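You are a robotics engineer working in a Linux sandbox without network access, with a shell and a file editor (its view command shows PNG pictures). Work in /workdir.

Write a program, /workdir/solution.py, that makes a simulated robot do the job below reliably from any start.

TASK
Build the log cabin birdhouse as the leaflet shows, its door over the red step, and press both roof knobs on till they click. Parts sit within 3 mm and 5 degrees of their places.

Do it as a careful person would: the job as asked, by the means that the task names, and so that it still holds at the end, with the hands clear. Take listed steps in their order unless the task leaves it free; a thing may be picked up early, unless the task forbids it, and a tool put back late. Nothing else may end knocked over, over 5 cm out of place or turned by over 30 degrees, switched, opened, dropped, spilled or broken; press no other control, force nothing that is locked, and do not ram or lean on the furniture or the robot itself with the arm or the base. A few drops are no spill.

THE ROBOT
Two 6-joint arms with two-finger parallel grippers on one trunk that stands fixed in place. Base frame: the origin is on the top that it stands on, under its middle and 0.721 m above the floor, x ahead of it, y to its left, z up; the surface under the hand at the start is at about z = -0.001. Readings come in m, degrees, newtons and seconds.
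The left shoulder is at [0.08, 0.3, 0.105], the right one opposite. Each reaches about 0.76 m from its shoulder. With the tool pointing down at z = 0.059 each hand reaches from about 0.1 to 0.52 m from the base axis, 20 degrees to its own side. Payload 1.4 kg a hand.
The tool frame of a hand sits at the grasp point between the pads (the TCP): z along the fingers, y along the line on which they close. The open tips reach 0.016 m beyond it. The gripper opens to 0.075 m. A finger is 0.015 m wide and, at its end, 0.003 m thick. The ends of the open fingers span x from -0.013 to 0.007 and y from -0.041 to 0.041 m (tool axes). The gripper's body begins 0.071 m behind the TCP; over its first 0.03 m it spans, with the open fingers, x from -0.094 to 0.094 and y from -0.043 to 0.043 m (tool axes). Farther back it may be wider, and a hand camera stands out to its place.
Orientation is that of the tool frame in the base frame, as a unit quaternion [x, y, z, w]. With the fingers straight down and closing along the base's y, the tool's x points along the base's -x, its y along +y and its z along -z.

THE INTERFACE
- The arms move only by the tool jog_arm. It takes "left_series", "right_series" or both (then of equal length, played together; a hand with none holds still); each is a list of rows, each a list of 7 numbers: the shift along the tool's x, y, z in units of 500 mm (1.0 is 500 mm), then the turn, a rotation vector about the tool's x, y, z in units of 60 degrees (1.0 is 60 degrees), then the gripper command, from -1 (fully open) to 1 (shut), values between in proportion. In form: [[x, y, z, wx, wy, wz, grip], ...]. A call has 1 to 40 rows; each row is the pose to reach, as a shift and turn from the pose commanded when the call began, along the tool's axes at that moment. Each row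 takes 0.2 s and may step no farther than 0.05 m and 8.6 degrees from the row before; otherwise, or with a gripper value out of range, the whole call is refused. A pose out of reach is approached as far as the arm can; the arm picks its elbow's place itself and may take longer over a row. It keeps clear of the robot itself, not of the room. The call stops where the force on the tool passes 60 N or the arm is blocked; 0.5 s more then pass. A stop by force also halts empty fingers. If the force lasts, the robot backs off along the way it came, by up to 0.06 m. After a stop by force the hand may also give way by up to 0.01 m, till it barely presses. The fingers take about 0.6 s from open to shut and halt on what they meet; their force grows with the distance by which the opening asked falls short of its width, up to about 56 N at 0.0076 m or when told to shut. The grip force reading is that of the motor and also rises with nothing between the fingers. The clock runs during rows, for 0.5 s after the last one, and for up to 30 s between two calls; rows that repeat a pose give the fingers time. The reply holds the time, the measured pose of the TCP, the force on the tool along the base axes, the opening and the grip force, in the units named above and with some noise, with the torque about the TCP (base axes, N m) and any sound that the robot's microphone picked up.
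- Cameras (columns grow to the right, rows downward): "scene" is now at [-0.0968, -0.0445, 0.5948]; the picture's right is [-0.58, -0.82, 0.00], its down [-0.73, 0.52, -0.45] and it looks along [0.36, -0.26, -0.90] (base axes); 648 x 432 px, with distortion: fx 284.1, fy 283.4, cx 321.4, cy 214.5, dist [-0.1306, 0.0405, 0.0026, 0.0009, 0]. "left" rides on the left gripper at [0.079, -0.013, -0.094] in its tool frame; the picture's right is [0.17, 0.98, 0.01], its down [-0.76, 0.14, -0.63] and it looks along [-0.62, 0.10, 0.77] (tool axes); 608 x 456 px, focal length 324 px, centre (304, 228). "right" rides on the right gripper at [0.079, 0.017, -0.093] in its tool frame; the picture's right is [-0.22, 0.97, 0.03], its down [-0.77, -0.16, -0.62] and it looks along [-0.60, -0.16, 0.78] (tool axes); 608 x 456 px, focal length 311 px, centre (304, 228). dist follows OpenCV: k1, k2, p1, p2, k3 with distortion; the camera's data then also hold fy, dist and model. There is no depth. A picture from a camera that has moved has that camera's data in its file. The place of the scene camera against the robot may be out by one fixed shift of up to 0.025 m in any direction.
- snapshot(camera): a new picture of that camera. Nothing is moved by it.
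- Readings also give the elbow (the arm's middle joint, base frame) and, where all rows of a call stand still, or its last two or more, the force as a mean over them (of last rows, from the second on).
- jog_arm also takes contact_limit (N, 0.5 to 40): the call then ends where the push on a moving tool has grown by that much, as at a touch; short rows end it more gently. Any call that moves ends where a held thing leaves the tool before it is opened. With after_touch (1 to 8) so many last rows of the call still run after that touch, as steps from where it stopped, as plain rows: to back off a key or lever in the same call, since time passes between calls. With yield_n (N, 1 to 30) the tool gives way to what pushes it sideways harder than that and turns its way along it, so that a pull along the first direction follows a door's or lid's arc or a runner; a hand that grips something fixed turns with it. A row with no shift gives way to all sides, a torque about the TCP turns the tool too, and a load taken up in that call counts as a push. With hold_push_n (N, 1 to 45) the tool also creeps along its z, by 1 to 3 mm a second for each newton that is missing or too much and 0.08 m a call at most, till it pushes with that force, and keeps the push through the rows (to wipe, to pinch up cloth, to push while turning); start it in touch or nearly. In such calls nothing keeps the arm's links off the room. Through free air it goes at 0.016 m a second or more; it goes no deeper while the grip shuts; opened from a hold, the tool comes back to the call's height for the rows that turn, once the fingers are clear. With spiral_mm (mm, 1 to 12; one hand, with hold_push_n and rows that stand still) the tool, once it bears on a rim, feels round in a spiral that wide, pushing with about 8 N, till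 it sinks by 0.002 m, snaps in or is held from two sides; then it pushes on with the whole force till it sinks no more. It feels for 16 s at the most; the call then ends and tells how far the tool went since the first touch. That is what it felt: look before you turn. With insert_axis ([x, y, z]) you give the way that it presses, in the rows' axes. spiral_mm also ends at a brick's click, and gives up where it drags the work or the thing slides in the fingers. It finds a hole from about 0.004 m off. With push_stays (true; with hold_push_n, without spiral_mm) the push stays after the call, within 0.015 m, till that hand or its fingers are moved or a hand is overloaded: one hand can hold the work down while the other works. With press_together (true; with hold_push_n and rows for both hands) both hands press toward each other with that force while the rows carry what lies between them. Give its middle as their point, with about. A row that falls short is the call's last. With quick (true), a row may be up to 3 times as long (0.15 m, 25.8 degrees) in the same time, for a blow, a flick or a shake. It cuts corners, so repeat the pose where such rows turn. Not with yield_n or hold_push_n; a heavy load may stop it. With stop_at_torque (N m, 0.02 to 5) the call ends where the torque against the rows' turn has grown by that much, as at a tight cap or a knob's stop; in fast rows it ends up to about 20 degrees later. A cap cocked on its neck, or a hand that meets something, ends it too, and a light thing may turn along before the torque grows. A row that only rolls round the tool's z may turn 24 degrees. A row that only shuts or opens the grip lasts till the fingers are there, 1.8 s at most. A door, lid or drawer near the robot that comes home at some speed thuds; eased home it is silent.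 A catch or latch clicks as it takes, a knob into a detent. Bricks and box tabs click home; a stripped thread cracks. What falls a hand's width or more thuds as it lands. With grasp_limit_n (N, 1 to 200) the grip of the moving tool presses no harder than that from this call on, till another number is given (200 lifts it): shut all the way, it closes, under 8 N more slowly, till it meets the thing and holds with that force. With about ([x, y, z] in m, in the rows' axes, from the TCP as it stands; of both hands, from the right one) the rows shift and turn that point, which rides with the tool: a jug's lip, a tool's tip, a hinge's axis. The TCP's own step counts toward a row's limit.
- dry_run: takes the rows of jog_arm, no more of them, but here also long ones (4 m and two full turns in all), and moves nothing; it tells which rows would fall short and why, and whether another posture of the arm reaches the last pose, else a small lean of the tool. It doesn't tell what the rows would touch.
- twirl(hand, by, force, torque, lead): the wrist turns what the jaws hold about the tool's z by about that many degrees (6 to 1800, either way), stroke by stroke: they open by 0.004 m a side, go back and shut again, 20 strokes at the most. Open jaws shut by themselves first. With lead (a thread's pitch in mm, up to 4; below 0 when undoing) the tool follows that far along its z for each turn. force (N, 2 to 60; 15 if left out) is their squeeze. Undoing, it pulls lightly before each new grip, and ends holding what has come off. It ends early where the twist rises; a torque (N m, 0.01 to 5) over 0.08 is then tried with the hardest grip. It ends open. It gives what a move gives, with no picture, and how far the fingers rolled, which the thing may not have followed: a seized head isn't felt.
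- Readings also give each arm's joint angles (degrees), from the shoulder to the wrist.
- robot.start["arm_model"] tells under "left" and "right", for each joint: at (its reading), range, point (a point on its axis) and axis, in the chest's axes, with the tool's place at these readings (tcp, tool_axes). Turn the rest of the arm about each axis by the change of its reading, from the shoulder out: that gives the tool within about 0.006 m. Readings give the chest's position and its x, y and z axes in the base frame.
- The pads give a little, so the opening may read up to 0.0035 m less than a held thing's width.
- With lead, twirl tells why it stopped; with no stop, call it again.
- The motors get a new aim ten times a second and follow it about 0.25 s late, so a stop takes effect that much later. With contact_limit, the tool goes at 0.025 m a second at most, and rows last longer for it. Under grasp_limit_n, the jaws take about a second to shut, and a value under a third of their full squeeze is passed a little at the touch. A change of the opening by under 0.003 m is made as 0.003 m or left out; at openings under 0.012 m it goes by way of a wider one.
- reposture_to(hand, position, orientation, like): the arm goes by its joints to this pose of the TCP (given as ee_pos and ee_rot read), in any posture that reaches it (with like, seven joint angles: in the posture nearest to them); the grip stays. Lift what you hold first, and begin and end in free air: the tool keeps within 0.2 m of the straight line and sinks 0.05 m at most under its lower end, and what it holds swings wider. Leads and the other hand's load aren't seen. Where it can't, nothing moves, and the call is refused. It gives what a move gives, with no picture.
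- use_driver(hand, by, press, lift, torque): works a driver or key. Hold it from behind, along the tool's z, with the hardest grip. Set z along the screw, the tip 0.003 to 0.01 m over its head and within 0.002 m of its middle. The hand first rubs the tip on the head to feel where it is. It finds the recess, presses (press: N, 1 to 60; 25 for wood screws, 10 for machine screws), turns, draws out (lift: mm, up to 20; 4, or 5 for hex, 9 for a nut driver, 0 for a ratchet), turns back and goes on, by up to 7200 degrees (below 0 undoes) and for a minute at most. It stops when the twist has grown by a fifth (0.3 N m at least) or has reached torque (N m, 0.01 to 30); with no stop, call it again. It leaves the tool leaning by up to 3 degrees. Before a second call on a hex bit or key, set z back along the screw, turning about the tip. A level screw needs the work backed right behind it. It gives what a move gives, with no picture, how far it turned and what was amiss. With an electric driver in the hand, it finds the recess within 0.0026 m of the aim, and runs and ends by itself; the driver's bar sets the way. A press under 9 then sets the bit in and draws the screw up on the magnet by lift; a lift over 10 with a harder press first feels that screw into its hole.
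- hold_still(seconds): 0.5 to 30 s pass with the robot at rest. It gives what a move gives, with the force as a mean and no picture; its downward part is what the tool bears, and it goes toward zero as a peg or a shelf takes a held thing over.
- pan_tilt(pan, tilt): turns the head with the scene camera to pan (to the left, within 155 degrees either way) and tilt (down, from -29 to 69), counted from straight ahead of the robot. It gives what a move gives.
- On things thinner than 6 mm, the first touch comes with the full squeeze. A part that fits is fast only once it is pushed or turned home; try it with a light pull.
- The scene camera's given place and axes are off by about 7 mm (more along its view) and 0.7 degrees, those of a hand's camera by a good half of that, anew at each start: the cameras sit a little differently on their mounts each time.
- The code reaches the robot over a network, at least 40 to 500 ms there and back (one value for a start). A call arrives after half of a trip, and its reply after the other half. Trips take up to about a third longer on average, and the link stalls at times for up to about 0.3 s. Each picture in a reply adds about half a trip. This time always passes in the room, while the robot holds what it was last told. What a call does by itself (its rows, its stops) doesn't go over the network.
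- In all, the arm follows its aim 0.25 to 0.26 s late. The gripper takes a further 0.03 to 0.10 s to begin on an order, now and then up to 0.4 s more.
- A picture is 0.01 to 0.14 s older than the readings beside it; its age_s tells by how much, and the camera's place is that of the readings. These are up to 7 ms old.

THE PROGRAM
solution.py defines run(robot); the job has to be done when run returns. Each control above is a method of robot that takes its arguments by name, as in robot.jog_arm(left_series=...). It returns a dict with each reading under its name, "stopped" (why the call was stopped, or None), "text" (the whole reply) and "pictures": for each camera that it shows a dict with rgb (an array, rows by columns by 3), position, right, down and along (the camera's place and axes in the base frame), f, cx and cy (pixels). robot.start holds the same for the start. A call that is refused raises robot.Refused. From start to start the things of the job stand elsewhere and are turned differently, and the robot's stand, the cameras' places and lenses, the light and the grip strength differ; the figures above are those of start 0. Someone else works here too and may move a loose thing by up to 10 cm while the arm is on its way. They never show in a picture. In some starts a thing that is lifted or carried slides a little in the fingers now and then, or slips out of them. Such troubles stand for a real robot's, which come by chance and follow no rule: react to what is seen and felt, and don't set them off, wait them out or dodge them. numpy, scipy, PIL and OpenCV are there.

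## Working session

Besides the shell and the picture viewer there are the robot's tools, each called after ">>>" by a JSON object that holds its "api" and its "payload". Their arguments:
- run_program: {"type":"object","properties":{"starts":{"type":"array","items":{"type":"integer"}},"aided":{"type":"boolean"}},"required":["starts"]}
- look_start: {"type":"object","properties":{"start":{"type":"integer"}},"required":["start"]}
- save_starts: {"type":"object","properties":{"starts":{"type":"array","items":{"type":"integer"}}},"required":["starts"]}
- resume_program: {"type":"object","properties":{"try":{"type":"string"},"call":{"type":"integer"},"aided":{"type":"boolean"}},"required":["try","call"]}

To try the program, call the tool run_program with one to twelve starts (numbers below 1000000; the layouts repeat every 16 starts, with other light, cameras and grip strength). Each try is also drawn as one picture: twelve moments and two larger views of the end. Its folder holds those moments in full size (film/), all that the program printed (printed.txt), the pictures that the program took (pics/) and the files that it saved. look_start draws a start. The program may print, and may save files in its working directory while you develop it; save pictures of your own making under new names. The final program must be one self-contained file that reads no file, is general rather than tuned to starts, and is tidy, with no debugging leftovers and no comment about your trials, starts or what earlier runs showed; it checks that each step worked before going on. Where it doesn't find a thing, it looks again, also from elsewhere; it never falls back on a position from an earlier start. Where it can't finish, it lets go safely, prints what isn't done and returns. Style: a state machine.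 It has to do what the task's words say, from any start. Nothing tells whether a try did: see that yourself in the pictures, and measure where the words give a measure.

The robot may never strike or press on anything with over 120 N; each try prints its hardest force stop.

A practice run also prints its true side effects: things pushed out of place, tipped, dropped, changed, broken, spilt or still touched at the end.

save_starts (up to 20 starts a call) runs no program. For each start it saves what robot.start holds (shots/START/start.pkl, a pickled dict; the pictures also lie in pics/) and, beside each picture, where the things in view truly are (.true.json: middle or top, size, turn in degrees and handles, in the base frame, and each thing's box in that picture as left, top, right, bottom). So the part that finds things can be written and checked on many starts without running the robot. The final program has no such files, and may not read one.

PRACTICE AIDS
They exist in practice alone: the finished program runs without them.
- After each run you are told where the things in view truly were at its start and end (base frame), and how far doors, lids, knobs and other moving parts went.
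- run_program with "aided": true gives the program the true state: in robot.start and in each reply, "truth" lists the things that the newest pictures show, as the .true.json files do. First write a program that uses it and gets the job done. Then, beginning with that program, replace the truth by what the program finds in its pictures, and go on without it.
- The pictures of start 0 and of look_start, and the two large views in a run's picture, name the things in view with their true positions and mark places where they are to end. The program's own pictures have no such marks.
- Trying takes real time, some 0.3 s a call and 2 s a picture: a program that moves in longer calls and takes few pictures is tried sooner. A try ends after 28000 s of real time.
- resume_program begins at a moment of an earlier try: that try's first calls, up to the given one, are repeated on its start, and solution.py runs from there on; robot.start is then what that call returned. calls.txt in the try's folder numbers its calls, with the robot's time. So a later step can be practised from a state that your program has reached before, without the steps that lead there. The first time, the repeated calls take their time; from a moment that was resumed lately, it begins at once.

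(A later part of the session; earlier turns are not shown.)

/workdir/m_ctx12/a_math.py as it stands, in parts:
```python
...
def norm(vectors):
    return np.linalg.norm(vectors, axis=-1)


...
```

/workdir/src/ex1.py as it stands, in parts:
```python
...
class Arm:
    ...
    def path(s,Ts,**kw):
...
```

>>> {"api": "run_program", "payload": {"starts": [187,188,189,190,191,192,193,194,195,196,198,200]}}

```text
start 187: the program ran to its end; ended at 1105 s after 780 calls; force stops 0; side effects: none; picture: runs/048_start187/film.png
truly, at the start (base frame, m): birdhouse floor middle [0.376, -0.276, 0.011], turned 93.0 degrees; long log middle [0.414, -0.703, 0.014], turned 1.0 degrees; long log middle [0.4, -0.653, 0.014], turned -2.0 degrees; short log middle [0.436, -0.074, 0.014], turned -9.0 degrees; short log middle [0.407, -0.018, 0.014], turned 8.0 degrees; long log middle [0.397, -0.607, 0.014], turned 2.0 degrees; long log middle [0.409, -0.557, 0.014], turned 1.0 degrees; short log middle [0.434, 0.024, 0.014], turned 3.0 degrees; short log middle [0.419, 0.07, 0.014], turned 6.0 degrees; long log middle [0.413, -0.517, 0.014], turned -4.0 degrees; long log middle [0.394, -0.457, 0.014], turned 10.0 degrees; short log middle [0.426, 0.111, 0.014], turned 9.0 degrees; short log middle [0.437, 0.166, 0.014], turned -5.0 degrees; door gable middle [0.243, -0.015, 0.052], turned -98.0 degrees; plain gable middle [0.286, -0.016, 0.052], turned 81.0 degrees; birdhouse roof middle [0.188, -0.612, 0.041], turned 176.0 degrees
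truly, at the end (base frame, m): birdhouse floor middle [0.376, -0.276, 0.011], turned 93.0 degrees; long log middle [0.316, -0.279, 0.064], turned 92.0 degrees; short log middle [0.363, -0.335, 0.034], turned 3.0 degrees; short log middle [0.358, -0.219, 0.074], turned 3.0 degrees; long log middle [0.316, -0.279, 0.044], turned 93.0 degrees; short log middle [0.358, -0.219, 0.034], turned 3.0 degrees; short log middle [0.364, -0.334, 0.054], turned 3.0 degrees; long log middle [0.405, -0.275, 0.024], turned 93.0 degrees; long log middle [0.315, -0.279, 0.024], turned 93.0 degrees; short log middle [0.358, -0.218, 0.054], turned 3.0 degrees; short log middle [0.363, -0.334, 0.074], turned 3.0 degrees; plain gable middle [0.316, -0.279, 0.122], turned 92.0 degrees; birdhouse roof middle [0.361, -0.277, 0.119], turned -87.0 degrees; roof knob middle [0.316, -0.279, 0.169], turned 148.0 degrees; roof knob middle [0.406, -0.275, 0.169], turned 27.0 degrees; roof tray middle [0.318, -0.585, 0.005], turned 92.0 degrees
check_hold: the gable has slid down in the fingers
The birdhouse is built and both knobs have clicked.

start 188: the program ran to its end; ended at 895 s after 686 calls; force stops 0; side effects: none; picture: runs/048_start188/film.png
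truly, at the start (base frame, m): birdhouse floor middle [0.322, -0.202, 0.01], turned 171.0 degrees; long log middle [0.393, -0.623, 0.013], turned -4.0 degrees; long log middle [0.398, -0.583, 0.013], turned -7.0 degrees; short log middle [0.417, -0.058, 0.013], turned -13.0 degrees; short log middle [0.413, -0.004, 0.013], turned 5.0 degrees; long log middle [0.397, -0.491, 0.013], turned -19.0 degrees; short log middle [0.418, 0.045, 0.013], turned -1.0 degrees; short log middle [0.423, 0.103, 0.013], turned -7.0 degrees; long log middle [0.404, -0.434, 0.013], turned 179.0 degrees; long log middle [0.406, -0.379, 0.013], turned -2.0 degrees; short log middle [0.427, 0.142, 0.013], turned -6.0 degrees; short log middle [0.427, 0.18, 0.013], turned -2.0 degrees; door gable middle [0.289, 0.032, 0.051], turned -96.0 degrees; plain gable middle [0.219, 0.051, 0.051], turned -102.0 degrees; birdhouse roof middle [0.12, -0.521, 0.04], turned 34.0 degrees; roof knob middle [0.313, 0.183, 0.013], turned -96.0 degrees
truly, at the end (base frame, m): birdhouse floor middle [0.322, -0.202, 0.01], turned 171.0 degrees; short log middle [0.377, -0.227, 0.033], turned 82.0 degrees; short log middle [0.263, -0.21, 0.033], turned 82.0 degrees; long log middle [0.313, -0.263, 0.043], turned -9.0 degrees; long log middle [0.313, -0.263, 0.023], turned -9.0 degrees; short log middle [0.378, -0.228, 0.053], turned 81.0 degrees; long log middle [0.327, -0.174, 0.043], turned 171.0 degrees; long log middle [0.327, -0.174, 0.023], turned -9.0 degrees; short log middle [0.263, -0.209, 0.073], turned -99.0 degrees; short log middle [0.377, -0.227, 0.073], turned 81.0 degrees; birdhouse roof middle [0.319, -0.217, 0.118], turned -9.0 degrees; roof knob middle [0.312, -0.262, 0.168], turned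 -147.0 degrees; roof knob middle [0.326, -0.173, 0.168], turned -179.0 degrees; roof tray middle [0.308, -0.496, 0.004], turned 87.0 degrees
The birdhouse is built and both knobs have clicked.

start 189: the program ran to its end; ended at 1320 s after 819 calls; force stops 0; side effects: none; picture: runs/048_start189/film.png
truly, at the start (base frame, m): birdhouse floor middle [0.398, -0.323, 0.009], turned -12.0 degrees; long log middle [0.271, -0.775, 0.012], turned -13.0 degrees; long log middle [0.275, -0.738, 0.012], turned -13.0 degrees; short log middle [0.483, -0.179, 0.012], turned -2.0 degrees; short log middle [0.482, -0.125, 0.012], turned -8.0 degrees; long log middle [0.303, -0.689, 0.012], turned 158.0 degrees; long log middle [0.314, -0.643, 0.012], turned 160.0 degrees; short log middle [0.47, -0.083, 0.012], turned -9.0 degrees; short log middle [0.5, -0.036, 0.012], turned -4.0 degrees; long log middle [0.324, -0.602, 0.012], turned -25.0 degrees; long log middle [0.332, -0.551, 0.012], turned -33.0 degrees; short log middle [0.502, 0.028, 0.012], turned 159.0 degrees; short log middle [0.522, 0.075, 0.012], turned -11.0 degrees; door gable middle [0.361, -0.069, 0.05], turned -105.0 degrees; plain gable middle [0.286, -0.072, 0.05], turned -98.0 degrees; birdhouse roof middle [0.061, -0.601, 0.039], turned 157.0 degrees
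truly, at the end (base frame, m): birdhouse floor middle [0.398, -0.323, 0.009], turned -12.0 degrees; long log middle [0.392, -0.351, 0.062], turned -12.0 degrees; short log middle [0.345, -0.295, 0.032], turned 78.0 degrees; short log middle [0.459, -0.318, 0.032], turned 78.0 degrees; long log middle [0.411, -0.263, 0.042], turned 168.0 degrees; long log middle [0.393, -0.351, 0.042], turned 168.0 degrees; short log middle [0.345, -0.295, 0.052], turned 78.0 degrees; short log middle [0.458, -0.319, 0.052], turned 78.0 degrees; long log middle [0.411, -0.263, 0.022], turned -12.0 degrees; long log middle [0.393, -0.351, 0.022], turned -12.0 degrees; short log middle [0.344, -0.295, 0.072], turned 78.0 degrees; short log middle [0.457, -0.319, 0.072], turned 78.0 degrees; birdhouse roof middle [0.4, -0.308, 0.117], turned 168.0 degrees; roof knob middle [0.409, -0.263, 0.167], turned -167.0 degrees; roof knob middle [0.391, -0.351, 0.167], turned 44.0 degrees; roof tray middle [0.217, -0.632, 0.003], turned 74.0 degrees
seat: the short log doesn't go in
carry: stopped in row 5 (right hand): the held thing left the tool; the commanded pose is now the measured one
The birdhouse is built and both knobs have clicked.

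start 190: the program ran to its end; ended at 1053 s after 737 calls; force stops 0; side effects: none; picture: runs/048_start190/film.png
truly, at the start (base frame, m): birdhouse floor middle [0.329, -0.191, 0.004], turned 115.0 degrees; long log middle [0.542, -0.583, 0.007], turned 19.0 degrees; long log middle [0.521, -0.537, 0.007], turned 18.0 degrees; short log middle [0.407, 0.005, 0.007], turned 18.0 degrees; short log middle [0.391, 0.036, 0.007], turned 18.0 degrees; long log middle [0.506, -0.491, 0.007], turned -153.0 degrees; long log middle [0.49, -0.444, 0.007], turned 17.0 degrees; short log middle [0.37, 0.094, 0.007], turned 19.0 degrees; short log middle [0.363, 0.131, 0.007], turned 14.0 degrees; long log middle [0.479, -0.407, 0.007], turned 15.0 degrees; long log middle [0.449, -0.359, 0.007], turned 23.0 degrees; short log middle [0.322, 0.175, 0.007], turned 19.0 degrees; short log middle [0.337, 0.216, 0.007], turned 16.0 degrees; door gable middle [0.194, 0.013, 0.045], turned 102.0 degrees; plain gable middle [0.261, 0.038, 0.045], turned -75.0 degrees; birdhouse roof middle [0.324, -0.51, 0.036], turned -67.0 degrees
truly, at the end (base frame, m): birdhouse floor middle [0.329, -0.191, 0.004], turned 115.0 degrees; long log middle [0.274, -0.216, 0.056], turned -65.0 degrees; short log middle [0.339, -0.249, 0.027], turned 26.0 degrees; short log middle [0.289, -0.144, 0.027], turned 25.0 degrees; long log middle [0.274, -0.216, 0.037], turned 115.0 degrees; long log middle [0.355, -0.177, 0.037], turned -65.0 degrees; short log middle [0.29, -0.144, 0.046], turned 26.0 degrees; short log middle [0.339, -0.249, 0.046], turned 26.0 degrees; long log middle [0.354, -0.178, 0.017], turned -65.0 degrees; long log middle [0.273, -0.217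, 0.017], turned -65.0 degrees; short log middle [0.339, -0.248, 0.066], turned 26.0 degrees; short log middle [0.289, -0.144, 0.066], turned 25.0 degrees; plain gable middle [0.274, -0.216, 0.114], turned 115.0 degrees; birdhouse roof middle [0.315, -0.196, 0.112], turned -64.0 degrees; roof knob middle [0.355, -0.177, 0.161], turned 144.0 degrees; roof knob middle [0.274, -0.216, 0.161], turned 5.0 degrees
grasp: the arm fell short
The birdhouse is built and both knobs have clicked.

start 191: the program ran to its end; ended at 842 s after 639 calls; force stops 0; side effects: none; picture: runs/048_start191/film.png
truly, at the start (base frame, m): birdhouse floor middle [0.272, -0.334, 0.004], turned 74.0 degrees; long log middle [0.214, -0.766, 0.007], turned -14.0 degrees; long log middle [0.229, -0.723, 0.007], turned 163.0 degrees; short log middle [0.361, -0.154, 0.007], turned -11.0 degrees; short log middle [0.363, -0.116, 0.007], turned -14.0 degrees; long log middle [0.233, -0.665, 0.007], turned -6.0 degrees; long log middle [0.257, -0.616, 0.007], turned 178.0 degrees; short log middle [0.368, -0.077, 0.007], turned -11.0 degrees; short log middle [0.391, -0.017, 0.007], turned -13.0 degrees; long log middle [0.254, -0.573, 0.007], turned -2.0 degrees; long log middle [0.263, -0.511, 0.007], turned -13.0 degrees; short log middle [0.397, 0.026, 0.007], turned -14.0 degrees; short log middle [0.409, 0.074, 0.007], turned 169.0 degrees; door gable middle [0.254, -0.05, 0.045], turned -99.0 degrees; plain gable middle [0.178, -0.048, 0.045], turned -101.0 degrees; birdhouse roof middle [0.001, -0.536, 0.034], turned 150.0 degrees
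truly, at the end (base frame, m): birdhouse floor middle [0.271, -0.334, 0.004], turned 74.0 degrees; long log middle [0.212, -0.317, 0.057], turned 74.0 degrees; long log middle [0.212, -0.317, 0.017], turned -106.0 degrees; short log middle [0.239, -0.386, 0.027], turned -16.0 degrees; short log middle [0.24, -0.385, 0.047], turned -17.0 degrees; long log middle [0.212, -0.317, 0.037], turned -106.0 degrees; short log middle [0.239, -0.386, 0.067], turned -16.0 degrees; short log middle [0.272, -0.274, 0.027], turned -16.0 degrees; short log middle [0.272, -0.274, 0.047], turned -17.0 degrees; short log middle [0.272, -0.274, 0.067], turned -16.0 degrees; plain gable middle [0.212, -0.318, 0.115], turned -106.0 degrees; birdhouse roof middle [0.255, -0.33, 0.112], turned -106.0 degrees; roof knob middle [0.299, -0.342, 0.162], turned 95.0 degrees; roof knob middle [0.212, -0.318, 0.162], turned -73.0 degrees; roof tray middle [0.162, -0.619, -0.002], turned 78.0 degrees
The birdhouse is built and both knobs have clicked.

start 192: the program ran to its end; ended at 1085 s after 673 calls; force stops 0; side effects: none; picture: runs/048_start192/film.png
truly, at the start (base frame, m): birdhouse floor middle [0.267, -0.264, 0.012], turned 87.0 degrees; long log middle [0.204, -0.695, 0.014], turned 171.0 degrees; long log middle [0.213, -0.651, 0.014], turned -2.0 degrees; short log middle [0.364, -0.127, 0.014], turned -9.0 degrees; short log middle [0.377, -0.072, 0.014], turned -2.0 degrees; long log middle [0.222, -0.61, 0.014], turned -6.0 degrees; long log middle [0.216, -0.547, 0.014], turned -9.0 degrees; short log middle [0.377, -0.031, 0.014], turned -7.0 degrees; short log middle [0.381, 0.031, 0.014], turned -9.0 degrees; long log middle [0.235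, -0.505, 0.014], turned 176.0 degrees; long log middle [0.217, -0.459, 0.014], turned -11.0 degrees; short log middle [0.399, 0.067, 0.014], turned 167.0 degrees; short log middle [0.396, 0.114, 0.014], turned -7.0 degrees; door gable middle [0.261, -0.028, 0.053], turned -98.0 degrees; plain gable middle [0.185, -0.024, 0.053], turned -102.0 degrees; birdhouse roof middle [0.036, -0.574, 0.044], turned -99.0 degrees
truly, at the end (base frame, m): birdhouse floor middle [0.267, -0.264, 0.012], turned 87.0 degrees; long log middle [0.206, -0.26, 0.064], turned 87.0 degrees; short log middle [0.248, -0.321, 0.034], turned -4.0 degrees; short log middle [0.255, -0.205, 0.034], turned -4.0 degrees; long log middle [0.207, -0.26, 0.044], turned 86.0 degrees; long log middle [0.296, -0.267, 0.044], turned 86.0 degrees; short log middle [0.248, -0.321, 0.054], turned -4.0 degrees; short log middle [0.255, -0.205, 0.054], turned -4.0 degrees; long log middle [0.206, -0.26, 0.025], turned -93.0 degrees; long log middle [0.296, -0.266, 0.025], turned 87.0 degrees; short log middle [0.247, -0.321, 0.074], turned -3.0 degrees; short log middle [0.255, -0.205, 0.074], turned 177.0 degrees; door gable middle [0.296, -0.265, 0.122], turned -94.0 degrees; plain gable middle [0.207, -0.26, 0.122], turned -94.0 degrees; birdhouse roof middle [0.251, -0.263, 0.12], turned -93.0 degrees; roof knob middle [0.296, -0.265, 0.169], turned -138.0 degrees
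The birdhouse is built and both knobs have clicked.

start 193: the program ran to its end; ended at 985 s after 728 calls; force stops 0; side effects: none; picture: runs/048_start193/film.png
truly, at the start (base frame, m): birdhouse floor middle [0.19, -0.484, 0.004], turned 130.0 degrees; long log middle [-0.084, -0.809, 0.006], turned -44.0 degrees; long log middle [-0.061, -0.776, 0.006], turned -46.0 degrees; short log middle [0.327, -0.346, 0.006], turned -35.0 degrees; short log middle [0.361, -0.309, 0.006], turned -47.0 degrees; long log middle [-0.037, -0.736, 0.006], turned -39.0 degrees; long log middle [-0.014, -0.678, 0.006], turned -32.0 degrees; short log middle [0.385, -0.244, 0.006], turned -48.0 degrees; short log middle [0.425, -0.225, 0.006], turned -43.0 degrees; long log middle [0.027, -0.659, 0.006], turned 146.0 degrees; long log middle [0.054, -0.613, 0.006], turned -32.0 degrees; short log middle [0.448, -0.19, 0.006], turned -48.0 degrees; short log middle [0.484, -0.141, 0.006], turned -38.0 degrees; door gable middle [0.262, -0.192, 0.045], turned -148.0 degrees; plain gable middle [0.215, -0.157, 0.045], turned -134.0 degrees; birdhouse roof middle [-0.2, -0.599, 0.036], turned 157.0 degrees
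truly, at the end (base frame, m): birdhouse floor middle [0.19, -0.484, 0.004], turned 130.0 degrees; long log middle [0.144, -0.524, 0.056], turned 131.0 degrees; short log middle [0.141, -0.45, 0.026], turned -140.0 degrees; long log middle [0.144, -0.524, 0.036], turned -50.0 degrees; long log middle [0.143, -0.524, 0.017], turned 130.0 degrees; birdhouse roof middle [0.179, -0.494, 0.112], turned 131.0 degrees; roof knob middle [0.213, -0.465, 0.161], turned 18.0 degrees; roof knob middle [0.145, -0.524, 0.161], turned -175.0 degrees; gable tray middle [0.347, -0.189, -0.003], turned 49.0 degrees; roof tray middle [-0.091, -0.662, -0.003], turned 53.0 degrees
carry: stopped in row 6 (right hand): the held thing left the tool; the commanded pose is now the measured one
The birdhouse is built and both knobs have clicked.

start 194: the program ran to its end; ended at 915 s after 703 calls; force stops 0; side effects: none; picture: runs/048_start194/film.png
truly, at the start (base frame, m): birdhouse floor middle [0.359, -0.253, 0.01], turned 97.0 degrees; long log middle [0.328, -0.7, 0.013], turned -173.0 degrees; long log middle [0.312, -0.652, 0.013], turned -2.0 degrees; short log middle [0.396, -0.081, 0.013], turned -14.0 degrees; short log middle [0.397, -0.04, 0.013], turned -9.0 degrees; long log middle [0.315, -0.605, 0.013], turned 5.0 degrees; long log middle [0.33, -0.554, 0.013], turned -1.0 degrees; short log middle [0.41, 0.005, 0.013], turned -14.0 degrees; short log middle [0.393, 0.054, 0.013], turned -8.0 degrees; long log middle [0.312, -0.508, 0.013], turned 176.0 degrees; long log middle [0.323, -0.452, 0.013], turned -10.0 degrees; short log middle [0.414, 0.105, 0.013], turned 5.0 degrees; short log middle [0.425, 0.143, 0.013], turned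 1.0 degrees; door gable middle [0.267, -0.013, 0.051], turned -93.0 degrees; plain gable middle [0.204, -0.003, 0.051], turned -86.0 degrees; birdhouse roof middle [0.058, -0.623, 0.039], turned 172.0 degrees
truly, at the end (base frame, m): birdhouse floor middle [0.359, -0.253, 0.01], turned 97.0 degrees; long log middle [0.299, -0.259, 0.062], turned 96.0 degrees; long log middle [0.299, -0.26, 0.043], turned -84.0 degrees; short log middle [0.35, -0.312, 0.033], turned 7.0 degrees; short log middle [0.337, -0.197, 0.033], turned 7.0 degrees; short log middle [0.35, -0.312, 0.053], turned 7.0 degrees; short log middle [0.338, -0.197, 0.053], turned 7.0 degrees; long log middle [0.299, -0.261, 0.023], turned -84.0 degrees; long log middle [0.388, -0.25, 0.023], turned 97.0 degrees; short log middle [0.349, -0.312, 0.072], turned 7.0 degrees; short log middle [0.338, -0.196, 0.072], turned 7.0 degrees; plain gable middle [0.299, -0.259, 0.12], turned -84.0 degrees; birdhouse roof middle [0.343, -0.254, 0.118], turned -83.0 degrees; roof knob middle [0.299, -0.259, 0.167], turned -115.0 degrees; roof knob middle [0.388, -0.248, 0.167], turned 159.0 degrees; roof tray middle [0.238, -0.576, 0.003], turned 89.0 degrees
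The birdhouse is built and both knobs have clicked.

start 195: the program ran to its end; ended at 991 s after 657 calls; force stops 0; side effects: none; picture: runs/048_start195/film.png
truly, at the start (base frame, m): birdhouse floor middle [0.334, -0.283, 0.012], turned 83.0 degrees; long log middle [0.355, -0.756, 0.015], turned -8.0 degrees; long log middle [0.359, -0.704, 0.015], turned -3.0 degrees; short log middle [0.433, -0.134, 0.015], turned -7.0 degrees; short log middle [0.437, -0.072, 0.015], turned -3.0 degrees; long log middle [0.373, -0.638, 0.015], turned -13.0 degrees; long log middle [0.373, -0.602, 0.015], turned 168.0 degrees; short log middle [0.448, -0.021, 0.015], turned 3.0 degrees; short log middle [0.444, 0.021, 0.015], turned -1.0 degrees; short log middle [0.428, 0.07, 0.015], turned 8.0 degrees; short log middle [0.426, 0.133, 0.015], turned -1.0 degrees; door gable middle [0.322, -0.062, 0.053], turned -107.0 degrees; plain gable middle [0.242, -0.059, 0.053], turned -89.0 degrees; birdhouse roof middle [0.173, -0.679, 0.042], turned 81.0 degrees; roof knob middle [0.295, 0.116, 0.015], turned -5.0 degrees; roof knob middle [0.276, -0.092, 0.015], turned -159.0 degrees
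truly, at the end (base frame, m): birdhouse floor middle [0.334, -0.283, 0.012], turned 83.0 degrees; long log middle [0.275, -0.274, 0.065], turned 83.0 degrees; short log middle [0.312, -0.338, 0.035], turned -8.0 degrees; short log middle [0.313, -0.338, 0.055], turned -8.0 degrees; long log middle [0.275, -0.274, 0.045], turned 83.0 degrees; short log middle [0.327, -0.223, 0.035], turned -7.0 degrees; short log middle [0.327, -0.223, 0.055], turned -7.0 degrees; long log middle [0.274, -0.275, 0.025], turned 83.0 degrees; short log middle [0.312, -0.338, 0.075], turned -8.0 degrees; short log middle [0.328, -0.223, 0.075], turned -8.0 degrees; plain gable middle [0.275, -0.274, 0.123], turned -98.0 degrees; birdhouse roof middle [0.319, -0.28, 0.12], turned 82.0 degrees; roof knob middle [0.275, -0.274, 0.17], turned -63.0 degrees; roof knob middle [0.365, -0.286, 0.17], turned 166.0 degrees; roof tray middle [0.287, -0.609, 0.006], turned 79.0 degrees; birdhouse leaflet middle [-0.14, -0.302, 0.132], turned 85.0 degrees
The birdhouse is built and both knobs have clicked.

start 196: the program ran to its end; ended at 1005 s after 708 calls; force stops 0; side effects: none; picture: runs/048_start196/film.png
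truly, at the start (base frame, m): birdhouse floor middle [0.25, -0.458, 0.009], turned -29.0 degrees; long log middle [0.059, -0.859, 0.012], turned -28.0 degrees; long log middle [0.096, -0.808, 0.012], turned -29.0 degrees; short log middle [0.382, -0.352, 0.012], turned -37.0 degrees; short log middle [0.419, -0.317, 0.012], turned -31.0 degrees; long log middle [0.12, -0.765, 0.012], turned -28.0 degrees; long log middle [0.126, -0.717, 0.012], turned -19.0 degrees; short log middle [0.429, -0.26, 0.012], turned -46.0 degrees; short log middle [0.471, -0.224, 0.012], turned -30.0 degrees; long log middle [0.146, -0.664, 0.012], turned -23.0 degrees; long log middle [0.192, -0.628, 0.012], turned -26.0 degrees; short log middle [0.509, -0.195, 0.012], turned -27.0 degrees; short log middle [0.524, -0.14, 0.012], turned -34.0 degrees; door gable middle [0.324, -0.208, 0.05], turned -140.0 degrees; plain gable middle [0.262, -0.174, 0.05], turned 48.0 degrees; birdhouse roof middle [-0.114, -0.617, 0.038], turned -19.0 degrees
truly, at the end (base frame, m): birdhouse floor middle [0.25, -0.458, 0.009], turned -29.0 degrees; long log middle [0.279, -0.405, 0.061], turned 151.0 degrees; short log middle [0.208, -0.417, 0.032], turned -119.0 degrees; short log middle [0.309, -0.473, 0.032], turned -119.0 degrees; long log middle [0.28, -0.405, 0.042], turned -29.0 degrees; short log middle [0.309, -0.473, 0.052], turned -119.0 degrees; short log middle [0.207, -0.417, 0.052], turned -119.0 degrees; long log middle [0.28, -0.405, 0.022], turned -29.0 degrees; short log middle [0.207, -0.417, 0.071], turned -119.0 degrees; short log middle [0.309, -0.473, 0.071], turned -119.0 degrees; birdhouse roof middle [0.258, -0.445, 0.117], turned -29.0 degrees; roof knob middle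 [0.237, -0.484, 0.166], turned -39.0 degrees; roof knob middle [0.28, -0.406, 0.166], turned -15.0 degrees; roof tray middle [0.052, -0.699, 0.002], turned 61.0 degrees; gable tray middle [0.389, -0.205, 0.002], turned 54.0 degrees
The birdhouse is built and both knobs have clicked.

start 198: the program ran to its end; ended at 1060 s after 726 calls; force stops 0; side effects: none; picture: runs/048_start198/film.png
truly, at the start (base frame, m): birdhouse floor middle [0.272, -0.216, 0.011], turned 105.0 degrees; long log middle [0.384, -0.647, 0.014], turned -8.0 degrees; long log middle [0.395, -0.595, 0.014], turned -2.0 degrees; short log middle [0.358, -0.046, 0.014], turned 6.0 degrees; short log middle [0.355, 0.006, 0.014], turned 179.0 degrees; long log middle [0.384, -0.555, 0.014], turned -3.0 degrees; long log middle [0.396, -0.519, 0.014], turned -5.0 degrees; short log middle [0.372, 0.062, 0.014], turned 12.0 degrees; short log middle [0.355, 0.12, 0.014], turned 2.0 degrees; long log middle [0.405, -0.471, 0.014], turned 1.0 degrees; long log middle [0.378, -0.427, 0.014], turned 3.0 degrees; short log middle [0.354, 0.158, 0.014], turned 5.0 degrees; short log middle [0.334, 0.196, 0.014], turned 0.0 degrees; door gable middle [0.176, 0.009, 0.052], turned -92.0 degrees; plain gable middle [0.25, 0.026, 0.052], turned -86.0 degrees; birdhouse roof middle [0.15, -0.547, 0.04], turned 12.0 degrees
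truly, at the end (base frame, m): birdhouse floor middle [0.273, -0.216, 0.011], turned 105.0 degrees; long log middle [0.214, -0.232, 0.063], turned 105.0 degrees; short log middle [0.272, -0.276, 0.034], turned 15.0 degrees; short log middle [0.243, -0.163, 0.034], turned -165.0 degrees; long log middle [0.214, -0.231, 0.044], turned 104.0 degrees; short log middle [0.272, -0.276, 0.054], turned 15.0 degrees; short log middle [0.242, -0.164, 0.054], turned 15.0 degrees; long log middle [0.214, -0.231, 0.024], turned 105.0 degrees; long log middle [0.301, -0.208, 0.024], turned 105.0 degrees; short log middle [0.243, -0.164, 0.073], turned 15.0 degrees; short log middle [0.272, -0.276, 0.073], turned 15.0 degrees; plain gable middle [0.214, -0.232, 0.121], turned -75.0 degrees; birdhouse roof middle [0.256, -0.221, 0.119], turned 105.0 degrees; roof knob middle [0.214, -0.232, 0.169], turned 1.0 degrees; roof knob middle [0.301, -0.208, 0.169], turned -76.0 degrees; roof tray middle [0.305, -0.531, 0.004], turned 88.0 degrees
The birdhouse is built and both knobs have clicked.

start 200: the program ran to its end; ended at 1181 s after 694 calls; force stops 0; side effects: none; picture: runs/048_start200/film.png
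truly, at the start (base frame, m): birdhouse floor middle [0.259, -0.23, 0.007], turned 97.0 degrees; long log middle [0.423, -0.656, 0.009], turned -156.0 degrees; long log middle [0.404, -0.616, 0.009], turned 24.0 degrees; short log middle [0.332, -0.032, 0.009], turned 0.0 degrees; short log middle [0.3, 0.004, 0.009], turned 180.0 degrees; long log middle [0.39, -0.57, 0.009], turned 14.0 degrees; long log middle [0.38, -0.527, 0.009], turned 12.0 degrees; short log middle [0.323, 0.059, 0.009], turned 1.0 degrees; short log middle [0.313, 0.098, 0.009], turned 7.0 degrees; long log middle [0.369, -0.469, 0.009], turned -166.0 degrees; long log middle [0.347, -0.426, 0.009], turned 6.0 degrees; short log middle [0.291, 0.147, 0.009], turned 5.0 degrees; short log middle [0.284, 0.185, 0.009], turned 4.0 degrees; door gable middle [0.123, -0.003, 0.048], turned -82.0 degrees; plain gable middle [0.2, -0.004, 0.048], turned -79.0 degrees; birdhouse roof middle [0.118, -0.613, 0.036], turned 151.0 degrees
truly, at the end (base frame, m): birdhouse floor middle [0.259, -0.23, 0.007], turned 97.0 degrees; long log middle [0.199, -0.237, 0.059], turned 97.0 degrees; short log middle [0.25, -0.289, 0.029], turned 7.0 degrees; short log middle [0.237, -0.173, 0.049], turned -173.0 degrees; long log middle [0.199, -0.236, 0.039], turned 97.0 degrees; short log middle [0.236, -0.173, 0.029], turned 7.0 degrees; short log middle [0.237, -0.174, 0.069], turned 7.0 degrees; long log middle [0.198, -0.237, 0.02], turned -83.0 degrees; short log middle [0.251, -0.288, 0.049], turned -173.0 degrees; short log middle [0.251, -0.289, 0.069], turned -173.0 degrees; plain gable middle [0.2, -0.237, 0.117], turned -83.0 degrees; birdhouse roof middle [0.243, -0.232, 0.115], turned -83.0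 degrees; roof knob middle [0.288, -0.226, 0.164], turned -15.0 degrees; roof knob middle [0.2, -0.237, 0.164], turned -144.0 degrees; roof tray middle [0.301, -0.565, 0.0], turned 106.0 degrees
The birdhouse is built and both knobs have clicked.
```

```bash
cd /workdir && cat > t97.py <<'E'
import numpy as np,glob,os,cv2
D={187:((376,-276,11,93),"L316,-279,64 S363,-335,34 S358,-219,74 L316,-279,44 S358,-219,34 S364,-334,54 L405,-275,24 L315,-279,24 S358,-218,54 S363,-334,74 P316,-279,122 R361,-277,119 K316,-279,169 K406,-275,169"),
188:((322,-202,10,171),"S377,-227,33 S263,-210,33 L313,-263,43 L313,-263,23 S378,-228,53 L327,-174,43 L327,-174,23 S263,-209,73 S377,-227,73 R319,-217,118 K312,-262,168 K326,-173,168"),
189:((398,-323,9,-12),"L392,-351,62 S345,-295,32 S459,-318,32 L411,-263,42 L393,-351,42 S345,-295,52 S458,-319,52 L411,-263,22 L393,-351,22 S344,-295,72 S457,-319,72 R400,-308,117 K409,-263,167 K391,-351,167"),
190:((329,-191,4,115),"L274,-216,56 S339,-249,27 S289,-144,27 L274,-216,37 L355,-177,37 S290,-144,46 S339,-249,46 L354,-178,17 L273,-217,17 S339,-248,66 S289,-144,66 P274,-216,114 R315,-196,112 K355,-177,161 K274,-216,161"),
191:((271,-334,4,74),"L212,-317,57 L212,-317,17 S239,-386,27 S240,-385,47 L212,-317,37 S239,-386,67 S272,-274,27 S272,-274,47 S272,-274,67 P212,-318,115 R255,-330,112 K299,-342,162 K212,-318,162"),
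192:((267,-264,12,87),"L206,-260,64 S248,-321,34 S255,-205,34 L207,-260,44 L296,-267,44 S248,-321,54 S255,-205,54 L206,-260,25 L296,-266,25 S247,-321,74 S255,-205,74 D296,-265,122 P207,-260,122 R251,-263,120 K296,-265,169"),
193:((190,-484,4,130),"L144,-524,56 S141,-450,26 L144,-524,36 L143,-524,17 R179,-494,112 K213,-465,161 K145,-524,161"),
194:((359,-253,10,97),"L299,-259,62 L299,-260,43 S350,-312,33 S337,-197,33 S350,-312,53 S338,-197,53 L299,-261,23 L388,-250,23 S349,-312,72 S338,-196,72 P299,-259,120 R343,-254,118 K299,-259,167 K388,-248,167"),
195:((334,-283,12,83),"L275,-274,65 S312,-338,35 S313,-338,55 L275,-274,45 S327,-223,35 S327,-223,55 L274,-275,25 S312,-338,75 S328,-223,75 P275,-274,123 R319,-280,120 K275,-274,170 K365,-286,170"),
196:((250,-458,9,-29),"L279,-405,61 S208,-417,32 S309,-473,32 L280,-405,42 S309,-473,52 S207,-417,52 L280,-405,22 S207,-417,71 S309,-473,71 R258,-445,117 K237,-484,166 K280,-406,166"),
198:((273,-216,11,105),"L214,-232,63 S272,-276,34 S243,-163,34 L214,-231,44 S272,-276,54 S242,-164,54 L214,-231,24 L301,-208,24 S243,-164,73 S272,-276,73 P214,-232,121 R256,-221,119 K214,-232,169 K301,-208,169"),
200:((259,-230,7,97),"L199,-237,59 S250,-289,29 S237,-173,49 L199,-236,39 S236,-173,29 S237,-174,69 L198,-237,20 S251,-288,49 S251,-289,69 P200,-237,117 R243,-232,115 K288,-226,164 K200,-237,164")}
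S={"L":[(0,y,25.5+20*k) for k in range(3) for y in(-45,45)],"S":[(x,0,35.5+20*k) for k in range(3) for x in(-58,58)],"D":[(0,-45,123.5)],"P":[(0,45,123.5)],"R":[(0,0,121)],"K":[(0,-45,170.5),(0,45,170.5)]}
for s,(f,t) in D.items():
    a=np.radians(f[3]);R=np.array([[np.cos(a),np.sin(a),0],[-np.sin(a),np.cos(a),0],[0,0,1]]);e=[]
    for w in t.split():
        p=R@(np.array(w[1:].split(','),float)-f[:3])+[0,-16,13];e.append((min(np.linalg.norm(p-n) for n in S[w[0]]).round(1),w[0]))
    print(s,len(e),'parts, worst',*max(e),end=' | ')
ims=[]
for s in D:
    fs=sorted(glob.glob(f'runs/048_start{s}/pics/*.png'),key=lambda f:int(os.path.basename(f).split('_')[0]))
    im=cv2.resize(cv2.imread(fs[-2]),(320,240),interpolation=cv2.INTER_AREA);cv2.putText(im,str(s),(3,230),0,0.7,(0,255,255),2);ims.append(im)
cv2.imwrite('s048.png',np.vstack([np.hstack(ims[i:i+4]) for i in (0,4,8)]))
E
python t97.py; echo; for s in 188 189 192 193 195 196; do echo -n "$s:$(grep snapshot runs/048_start$s/calls.txt | tail -3 | cut -d' ' -f1 | tr '\n' ',') "; done
```

```text
187 14 parts, worst 1.5 S | 188 12 parts, worst 1.7 S | 189 14 parts, worst 1.8 S | 190 15 parts, worst 2.4 S | 191 13 parts, worst 1.0 S | 192 15 parts, worst 1.6 L | 193 7 parts, worst 2.0 K | 194 14 parts, worst 2.4 S | 195 13 parts, worst 2.9 S | 196 12 parts, worst 1.6 S | 198 14 parts, worst 1.8 R | 200 13 parts, worst 1.8 S | 
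188:678,681,684, 189:811,814,817, 192:665,668,671, 193:722,725,726, 195:649,652,655, 196:700,703,706, 
```

View /workdir/s048.png

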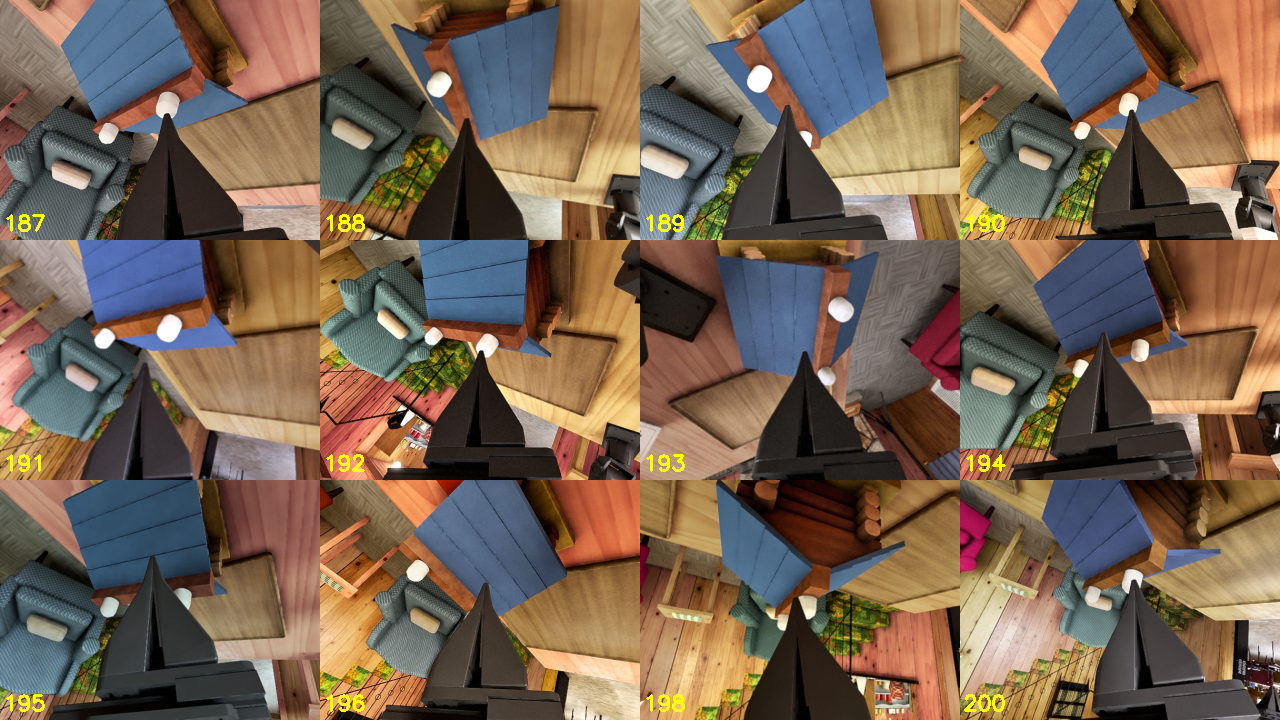

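```bash
cd /workdir && cmp solution.py final_d.py && echo same && cat probe2.py && ls -d */ | head -50 && ls tries 2>/dev/null | tail -15
```

```text
same
import numpy as np
def run(robot):
    seen = {}
    def take(r):
        tr = r.get("truth") or []
        for t in (tr["things"] if isinstance(tr, dict) else tr):
            seen[(t["name"], tuple(np.round(np.array(t["centre"]) * 1000).astype(int)))] = t
    take(robot.start)
    for c in ("right", "left", "scene"):
        take(robot.snapshot(camera=c))
    for pan, tilt in ((-35, 45), (-75, 60), (0, 30)):
        take(robot.pan_tilt(pan=pan, tilt=tilt)); take(robot.snapshot(camera="scene"))
    f = next(t for t in seen.values() if "floor" in t["name"])
    a = np.radians(f["yaw"]); R = np.array([[np.cos(a), np.sin(a), 0], [-np.sin(a), np.cos(a), 0], [0, 0, 1]])
    S = {"long log": [(0, y, 25.5 + 20 * k) for k in range(3) for y in (-45, 45)],
         "short log": [(x, 0, 35.5 + 20 * k) for k in range(3) for x in (-58, 58)],
         "door gable": [(0, -45, 123.5)], "plain gable": [(0, 45, 123.5)], "birdhouse roof": [(0, 0, 121)],
         "roof knob": [(0, -45, 170.5), (0, 45, 170.5)]}
    out = {}
    for t in seen.values():
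        if t["name"] in S:
            p = R @ (np.array(t["centre"]) - [*f["centre"][:2], f["foot_top_z"][0]]) * 1000 - [0, 16, 0]
            n = min(S[t["name"]], key=lambda s: np.linalg.norm(p - s))
            out[(t["name"], n)] = (round(float(np.linalg.norm(p - n)), 1), t.get("tilt"))
    print(len(out), "parts; worst mm", max(v[0] for v in out.values()), "worst tilt", max(v[1] for v in out.values()))
    print({k[0] + str(k[1][1]): v for k, v in out.items() if "log" not in k[0]})
m/
m_ctx10a/
m_ctx10b/
m_ctx11a/
m_ctx11b/
m_ctx11c/
m_ctx12/
m_ctx2/
m_ctx3/
m_ctx4/
m_ctx5/
m_ctx7a/
m_ctx8a/
m_ctx8b/
m_ctx9a/
m_ctx9b/
pics/
runs/
shots/
src/
start0/
v/
```

```bash
cd /workdir && ls runs | tail -14 && for k in 188 189 193 196 195; do tail -n 1 runs/048_start$k/calls.txt; done; cp probe2.py solution.py
```

```text
047_start183
047_start184
048_start187
048_start188
048_start189
048_start190
048_start191
048_start192
048_start193
048_start194
048_start195
048_start196
048_start198
048_start200
686 894.6 s jog_arm
819 1320.0 s jog_arm
728 984.6 s jog_arm
708 1004.8 s jog_arm
657 990.4 s jog_arm
```

>>> {"api": "resume_program", "payload": {"try": "048_start188", "call": 684, "aided": true}}

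```text
start 188: the program ran to its end; ended at 897 s after 9 calls; force stops 0; side effects: none; picture: runs/049_start188/film.png
truly, at the start (base frame, m): birdhouse floor middle [0.322, -0.202, 0.01], turned 171.0 degrees; long log middle [0.393, -0.623, 0.013], turned -4.0 degrees; long log middle [0.398, -0.583, 0.013], turned -7.0 degrees; short log middle [0.417, -0.058, 0.013], turned -13.0 degrees; short log middle [0.413, -0.004, 0.013], turned 5.0 degrees; long log middle [0.397, -0.491, 0.013], turned -19.0 degrees; short log middle [0.418, 0.045, 0.013], turned -1.0 degrees; short log middle [0.423, 0.103, 0.013], turned -7.0 degrees; long log middle [0.404, -0.434, 0.013], turned 179.0 degrees; long log middle [0.406, -0.379, 0.013], turned -2.0 degrees; short log middle [0.427, 0.142, 0.013], turned -6.0 degrees; short log middle [0.427, 0.18, 0.013], turned -2.0 degrees; door gable middle [0.289, 0.032, 0.051], turned -96.0 degrees; plain gable middle [0.219, 0.051, 0.051], turned -102.0 degrees; birdhouse roof middle [0.12, -0.521, 0.04], turned 34.0 degrees; roof knob middle [0.313, 0.183, 0.013], turned -96.0 degrees
truly, at the end (base frame, m): birdhouse floor middle [0.322, -0.202, 0.01], turned 171.0 degrees; short log middle [0.377, -0.227, 0.033], turned 82.0 degrees; short log middle [0.263, -0.21, 0.033], turned 82.0 degrees; long log middle [0.313, -0.263, 0.023], turned -9.0 degrees; short log middle [0.378, -0.228, 0.053], turned 81.0 degrees; long log middle [0.327, -0.174, 0.043], turned 171.0 degrees; long log middle [0.327, -0.174, 0.023], turned -9.0 degrees; short log middle [0.377, -0.227, 0.073], turned 81.0 degrees; birdhouse roof middle [0.319, -0.217, 0.118], turned -9.0 degrees; roof knob middle [0.312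, -0.262, 0.168], turned -147.0 degrees; roof knob middle [0.326, -0.173, 0.168], turned -179.0 degrees; roof tray middle [0.308, -0.496, 0.004], turned 87.0 degrees; gable tray middle [0.339, 0.077, 0.004], turned 84.0 degrees
17 parts; worst mm 1.7 worst tilt 0
{'door gable-45': (0.8, 0), 'plain gable45': (0.7, 0), 'birdhouse roof0': (0.9, 0), 'roof knob45': (0.7, 0), 'roof knob-45': (0.8, 0)}
```

>>> {"api": "resume_program", "payload": {"try": "048_start189", "call": 817, "aided": true}}

```text
start 189: the program ran to its end; ended at 1325 s after 9 calls; force stops 0; side effects: none; picture: runs/050_start189/film.png
truly, at the start (base frame, m): birdhouse floor middle [0.398, -0.323, 0.009], turned -12.0 degrees; long log middle [0.271, -0.775, 0.012], turned -13.0 degrees; long log middle [0.275, -0.738, 0.012], turned -13.0 degrees; short log middle [0.483, -0.179, 0.012], turned -2.0 degrees; short log middle [0.482, -0.125, 0.012], turned -8.0 degrees; long log middle [0.303, -0.689, 0.012], turned 158.0 degrees; long log middle [0.314, -0.643, 0.012], turned 160.0 degrees; short log middle [0.47, -0.083, 0.012], turned -9.0 degrees; short log middle [0.5, -0.036, 0.012], turned -4.0 degrees; long log middle [0.324, -0.602, 0.012], turned -25.0 degrees; long log middle [0.332, -0.551, 0.012], turned -33.0 degrees; short log middle [0.502, 0.028, 0.012], turned 159.0 degrees; short log middle [0.522, 0.075, 0.012], turned -11.0 degrees; door gable middle [0.361, -0.069, 0.05], turned -105.0 degrees; plain gable middle [0.286, -0.072, 0.05], turned -98.0 degrees; birdhouse roof middle [0.061, -0.601, 0.039], turned 157.0 degrees
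truly, at the end (base frame, m): birdhouse floor middle [0.398, -0.323, 0.009], turned -12.0 degrees; short log middle [0.345, -0.295, 0.032], turned 78.0 degrees; short log middle [0.459, -0.318, 0.032], turned 78.0 degrees; long log middle [0.411, -0.263, 0.042], turned 168.0 degrees; long log middle [0.393, -0.351, 0.042], turned 168.0 degrees; short log middle [0.345, -0.295, 0.052], turned 78.0 degrees; short log middle [0.458, -0.319, 0.052], turned 78.0 degrees; long log middle [0.411, -0.263, 0.022], turned -12.0 degrees; long log middle [0.393, -0.351, 0.022], turned -12.0 degrees; short log middle [0.344, -0.295, 0.072], turned 78.0 degrees; short log middle [0.457, -0.319, 0.072], turned 78.0 degrees; birdhouse roof middle [0.4, -0.308, 0.117], turned 168.0 degrees; roof knob middle [0.409, -0.263, 0.167], turned -167.0 degrees; roof knob middle [0.391, -0.351, 0.167], turned 44.0 degrees; gable tray middle [0.412, -0.04, 0.003], turned 82.0 degrees; roof tray middle [0.217, -0.632, 0.003], turned 74.0 degrees
17 parts; worst mm 1.8 worst tilt 0
{'door gable-45': (1.2, 0), 'plain gable45': (1.8, 0), 'birdhouse roof0': (1.5, 0), 'roof knob45': (1.8, 0), 'roof knob-45': (1.2, 0)}
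```

>>> {"api": "resume_program", "payload": {"try": "048_start193", "call": 726, "aided": true}}

```text
start 193: the program ran to its end; ended at 986 s after 9 calls; force stops 0; side effects: none; picture: runs/051_start193/film.png
truly, at the start (base frame, m): birdhouse floor middle [0.19, -0.484, 0.004], turned 130.0 degrees; long log middle [-0.084, -0.809, 0.006], turned -44.0 degrees; long log middle [-0.061, -0.776, 0.006], turned -46.0 degrees; short log middle [0.327, -0.346, 0.006], turned -35.0 degrees; short log middle [0.361, -0.309, 0.006], turned -47.0 degrees; long log middle [-0.037, -0.736, 0.006], turned -39.0 degrees; long log middle [-0.014, -0.678, 0.006], turned -32.0 degrees; short log middle [0.385, -0.244, 0.006], turned -48.0 degrees; short log middle [0.425, -0.225, 0.006], turned -43.0 degrees; long log middle [0.027, -0.659, 0.006], turned 146.0 degrees; long log middle [0.054, -0.613, 0.006], turned -32.0 degrees; short log middle [0.448, -0.19, 0.006], turned -48.0 degrees; short log middle [0.484, -0.141, 0.006], turned -38.0 degrees; door gable middle [0.262, -0.192, 0.045], turned -148.0 degrees; plain gable middle [0.215, -0.157, 0.045], turned -134.0 degrees; birdhouse roof middle [-0.2, -0.599, 0.036], turned 157.0 degrees
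truly, at the end (base frame, m): birdhouse floor middle [0.19, -0.484, 0.004], turned 130.0 degrees; short log middle [0.216, -0.539, 0.026], turned -140.0 degrees; short log middle [0.141, -0.45, 0.026], turned -140.0 degrees; long log middle [0.212, -0.466, 0.036], turned -49.0 degrees; short log middle [0.14, -0.45, 0.046], turned -139.0 degrees; short log middle [0.216, -0.538, 0.046], turned -140.0 degrees; long log middle [0.212, -0.466, 0.017], turned -50.0 degrees; short log middle [0.141, -0.45, 0.066], turned -139.0 degrees; short log middle [0.216, -0.539, 0.066], turned -139.0 degrees; birdhouse roof middle [0.179, -0.494, 0.112], turned 131.0 degrees; roof knob middle [0.213, -0.465, 0.161], turned 18.0 degrees; roof knob middle [0.145, -0.524, 0.161], turned -175.0 degrees; gable tray middle [0.347, -0.189, -0.003], turned 49.0 degrees; roof tray middle [-0.091, -0.662, -0.003], turned 53.0 degrees
17 parts; worst mm 2.0 worst tilt 0
{'door gable-45': (1.0, 0), 'plain gable45': (2.0, 0), 'birdhouse roof0': (1.3, 0), 'roof knob-45': (1.0, 0), 'roof knob45': (2.0, 0)}
```

>>> {"api": "resume_program", "payload": {"try": "048_start196", "call": 706, "aided": true}}

```text
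start 196: the program ran to its end; ended at 1008 s after 9 calls; force stops 0; side effects: none; picture: runs/052_start196/film.png
truly, at the start (base frame, m): birdhouse floor middle [0.25, -0.458, 0.009], turned -29.0 degrees; long log middle [0.059, -0.859, 0.012], turned -28.0 degrees; long log middle [0.096, -0.808, 0.012], turned -29.0 degrees; short log middle [0.382, -0.352, 0.012], turned -37.0 degrees; short log middle [0.419, -0.317, 0.012], turned -31.0 degrees; long log middle [0.12, -0.765, 0.012], turned -28.0 degrees; long log middle [0.126, -0.717, 0.012], turned -19.0 degrees; short log middle [0.429, -0.26, 0.012], turned -46.0 degrees; short log middle [0.471, -0.224, 0.012], turned -30.0 degrees; long log middle [0.146, -0.664, 0.012], turned -23.0 degrees; long log middle [0.192, -0.628, 0.012], turned -26.0 degrees; short log middle [0.509, -0.195, 0.012], turned -27.0 degrees; short log middle [0.524, -0.14, 0.012], turned -34.0 degrees; door gable middle [0.324, -0.208, 0.05], turned -140.0 degrees; plain gable middle [0.262, -0.174, 0.05], turned 48.0 degrees; birdhouse roof middle [-0.114, -0.617, 0.038], turned -19.0 degrees
truly, at the end (base frame, m): birdhouse floor middle [0.25, -0.458, 0.009], turned -29.0 degrees; long log middle [0.279, -0.405, 0.061], turned 151.0 degrees; short log middle [0.208, -0.417, 0.032], turned -119.0 degrees; short log middle [0.309, -0.473, 0.032], turned -119.0 degrees; long log middle [0.28, -0.405, 0.042], turned -29.0 degrees; short log middle [0.309, -0.473, 0.052], turned -119.0 degrees; short log middle [0.207, -0.417, 0.052], turned -119.0 degrees; long log middle [0.28, -0.405, 0.022], turned -29.0 degrees; short log middle [0.207, -0.417, 0.071], turned -119.0 degrees; short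 log middle [0.309, -0.473, 0.071], turned -119.0 degrees; plain gable middle [0.28, -0.406, 0.119], turned -29.0 degrees; birdhouse roof middle [0.258, -0.445, 0.117], turned -29.0 degrees; roof knob middle [0.237, -0.484, 0.166], turned -39.0 degrees; roof knob middle [0.28, -0.406, 0.166], turned -15.0 degrees; gable tray middle [0.389, -0.205, 0.002], turned 54.0 degrees; roof tray middle [0.052, -0.699, 0.002], turned 61.0 degrees
17 parts; worst mm 1.6 worst tilt 0
{'door gable-45': (1.3, 0), 'plain gable45': (1.5, 0), 'birdhouse roof0': (1.0, 0), 'roof knob-45': (1.3, 0), 'roof knob45': (1.5, 0)}
```

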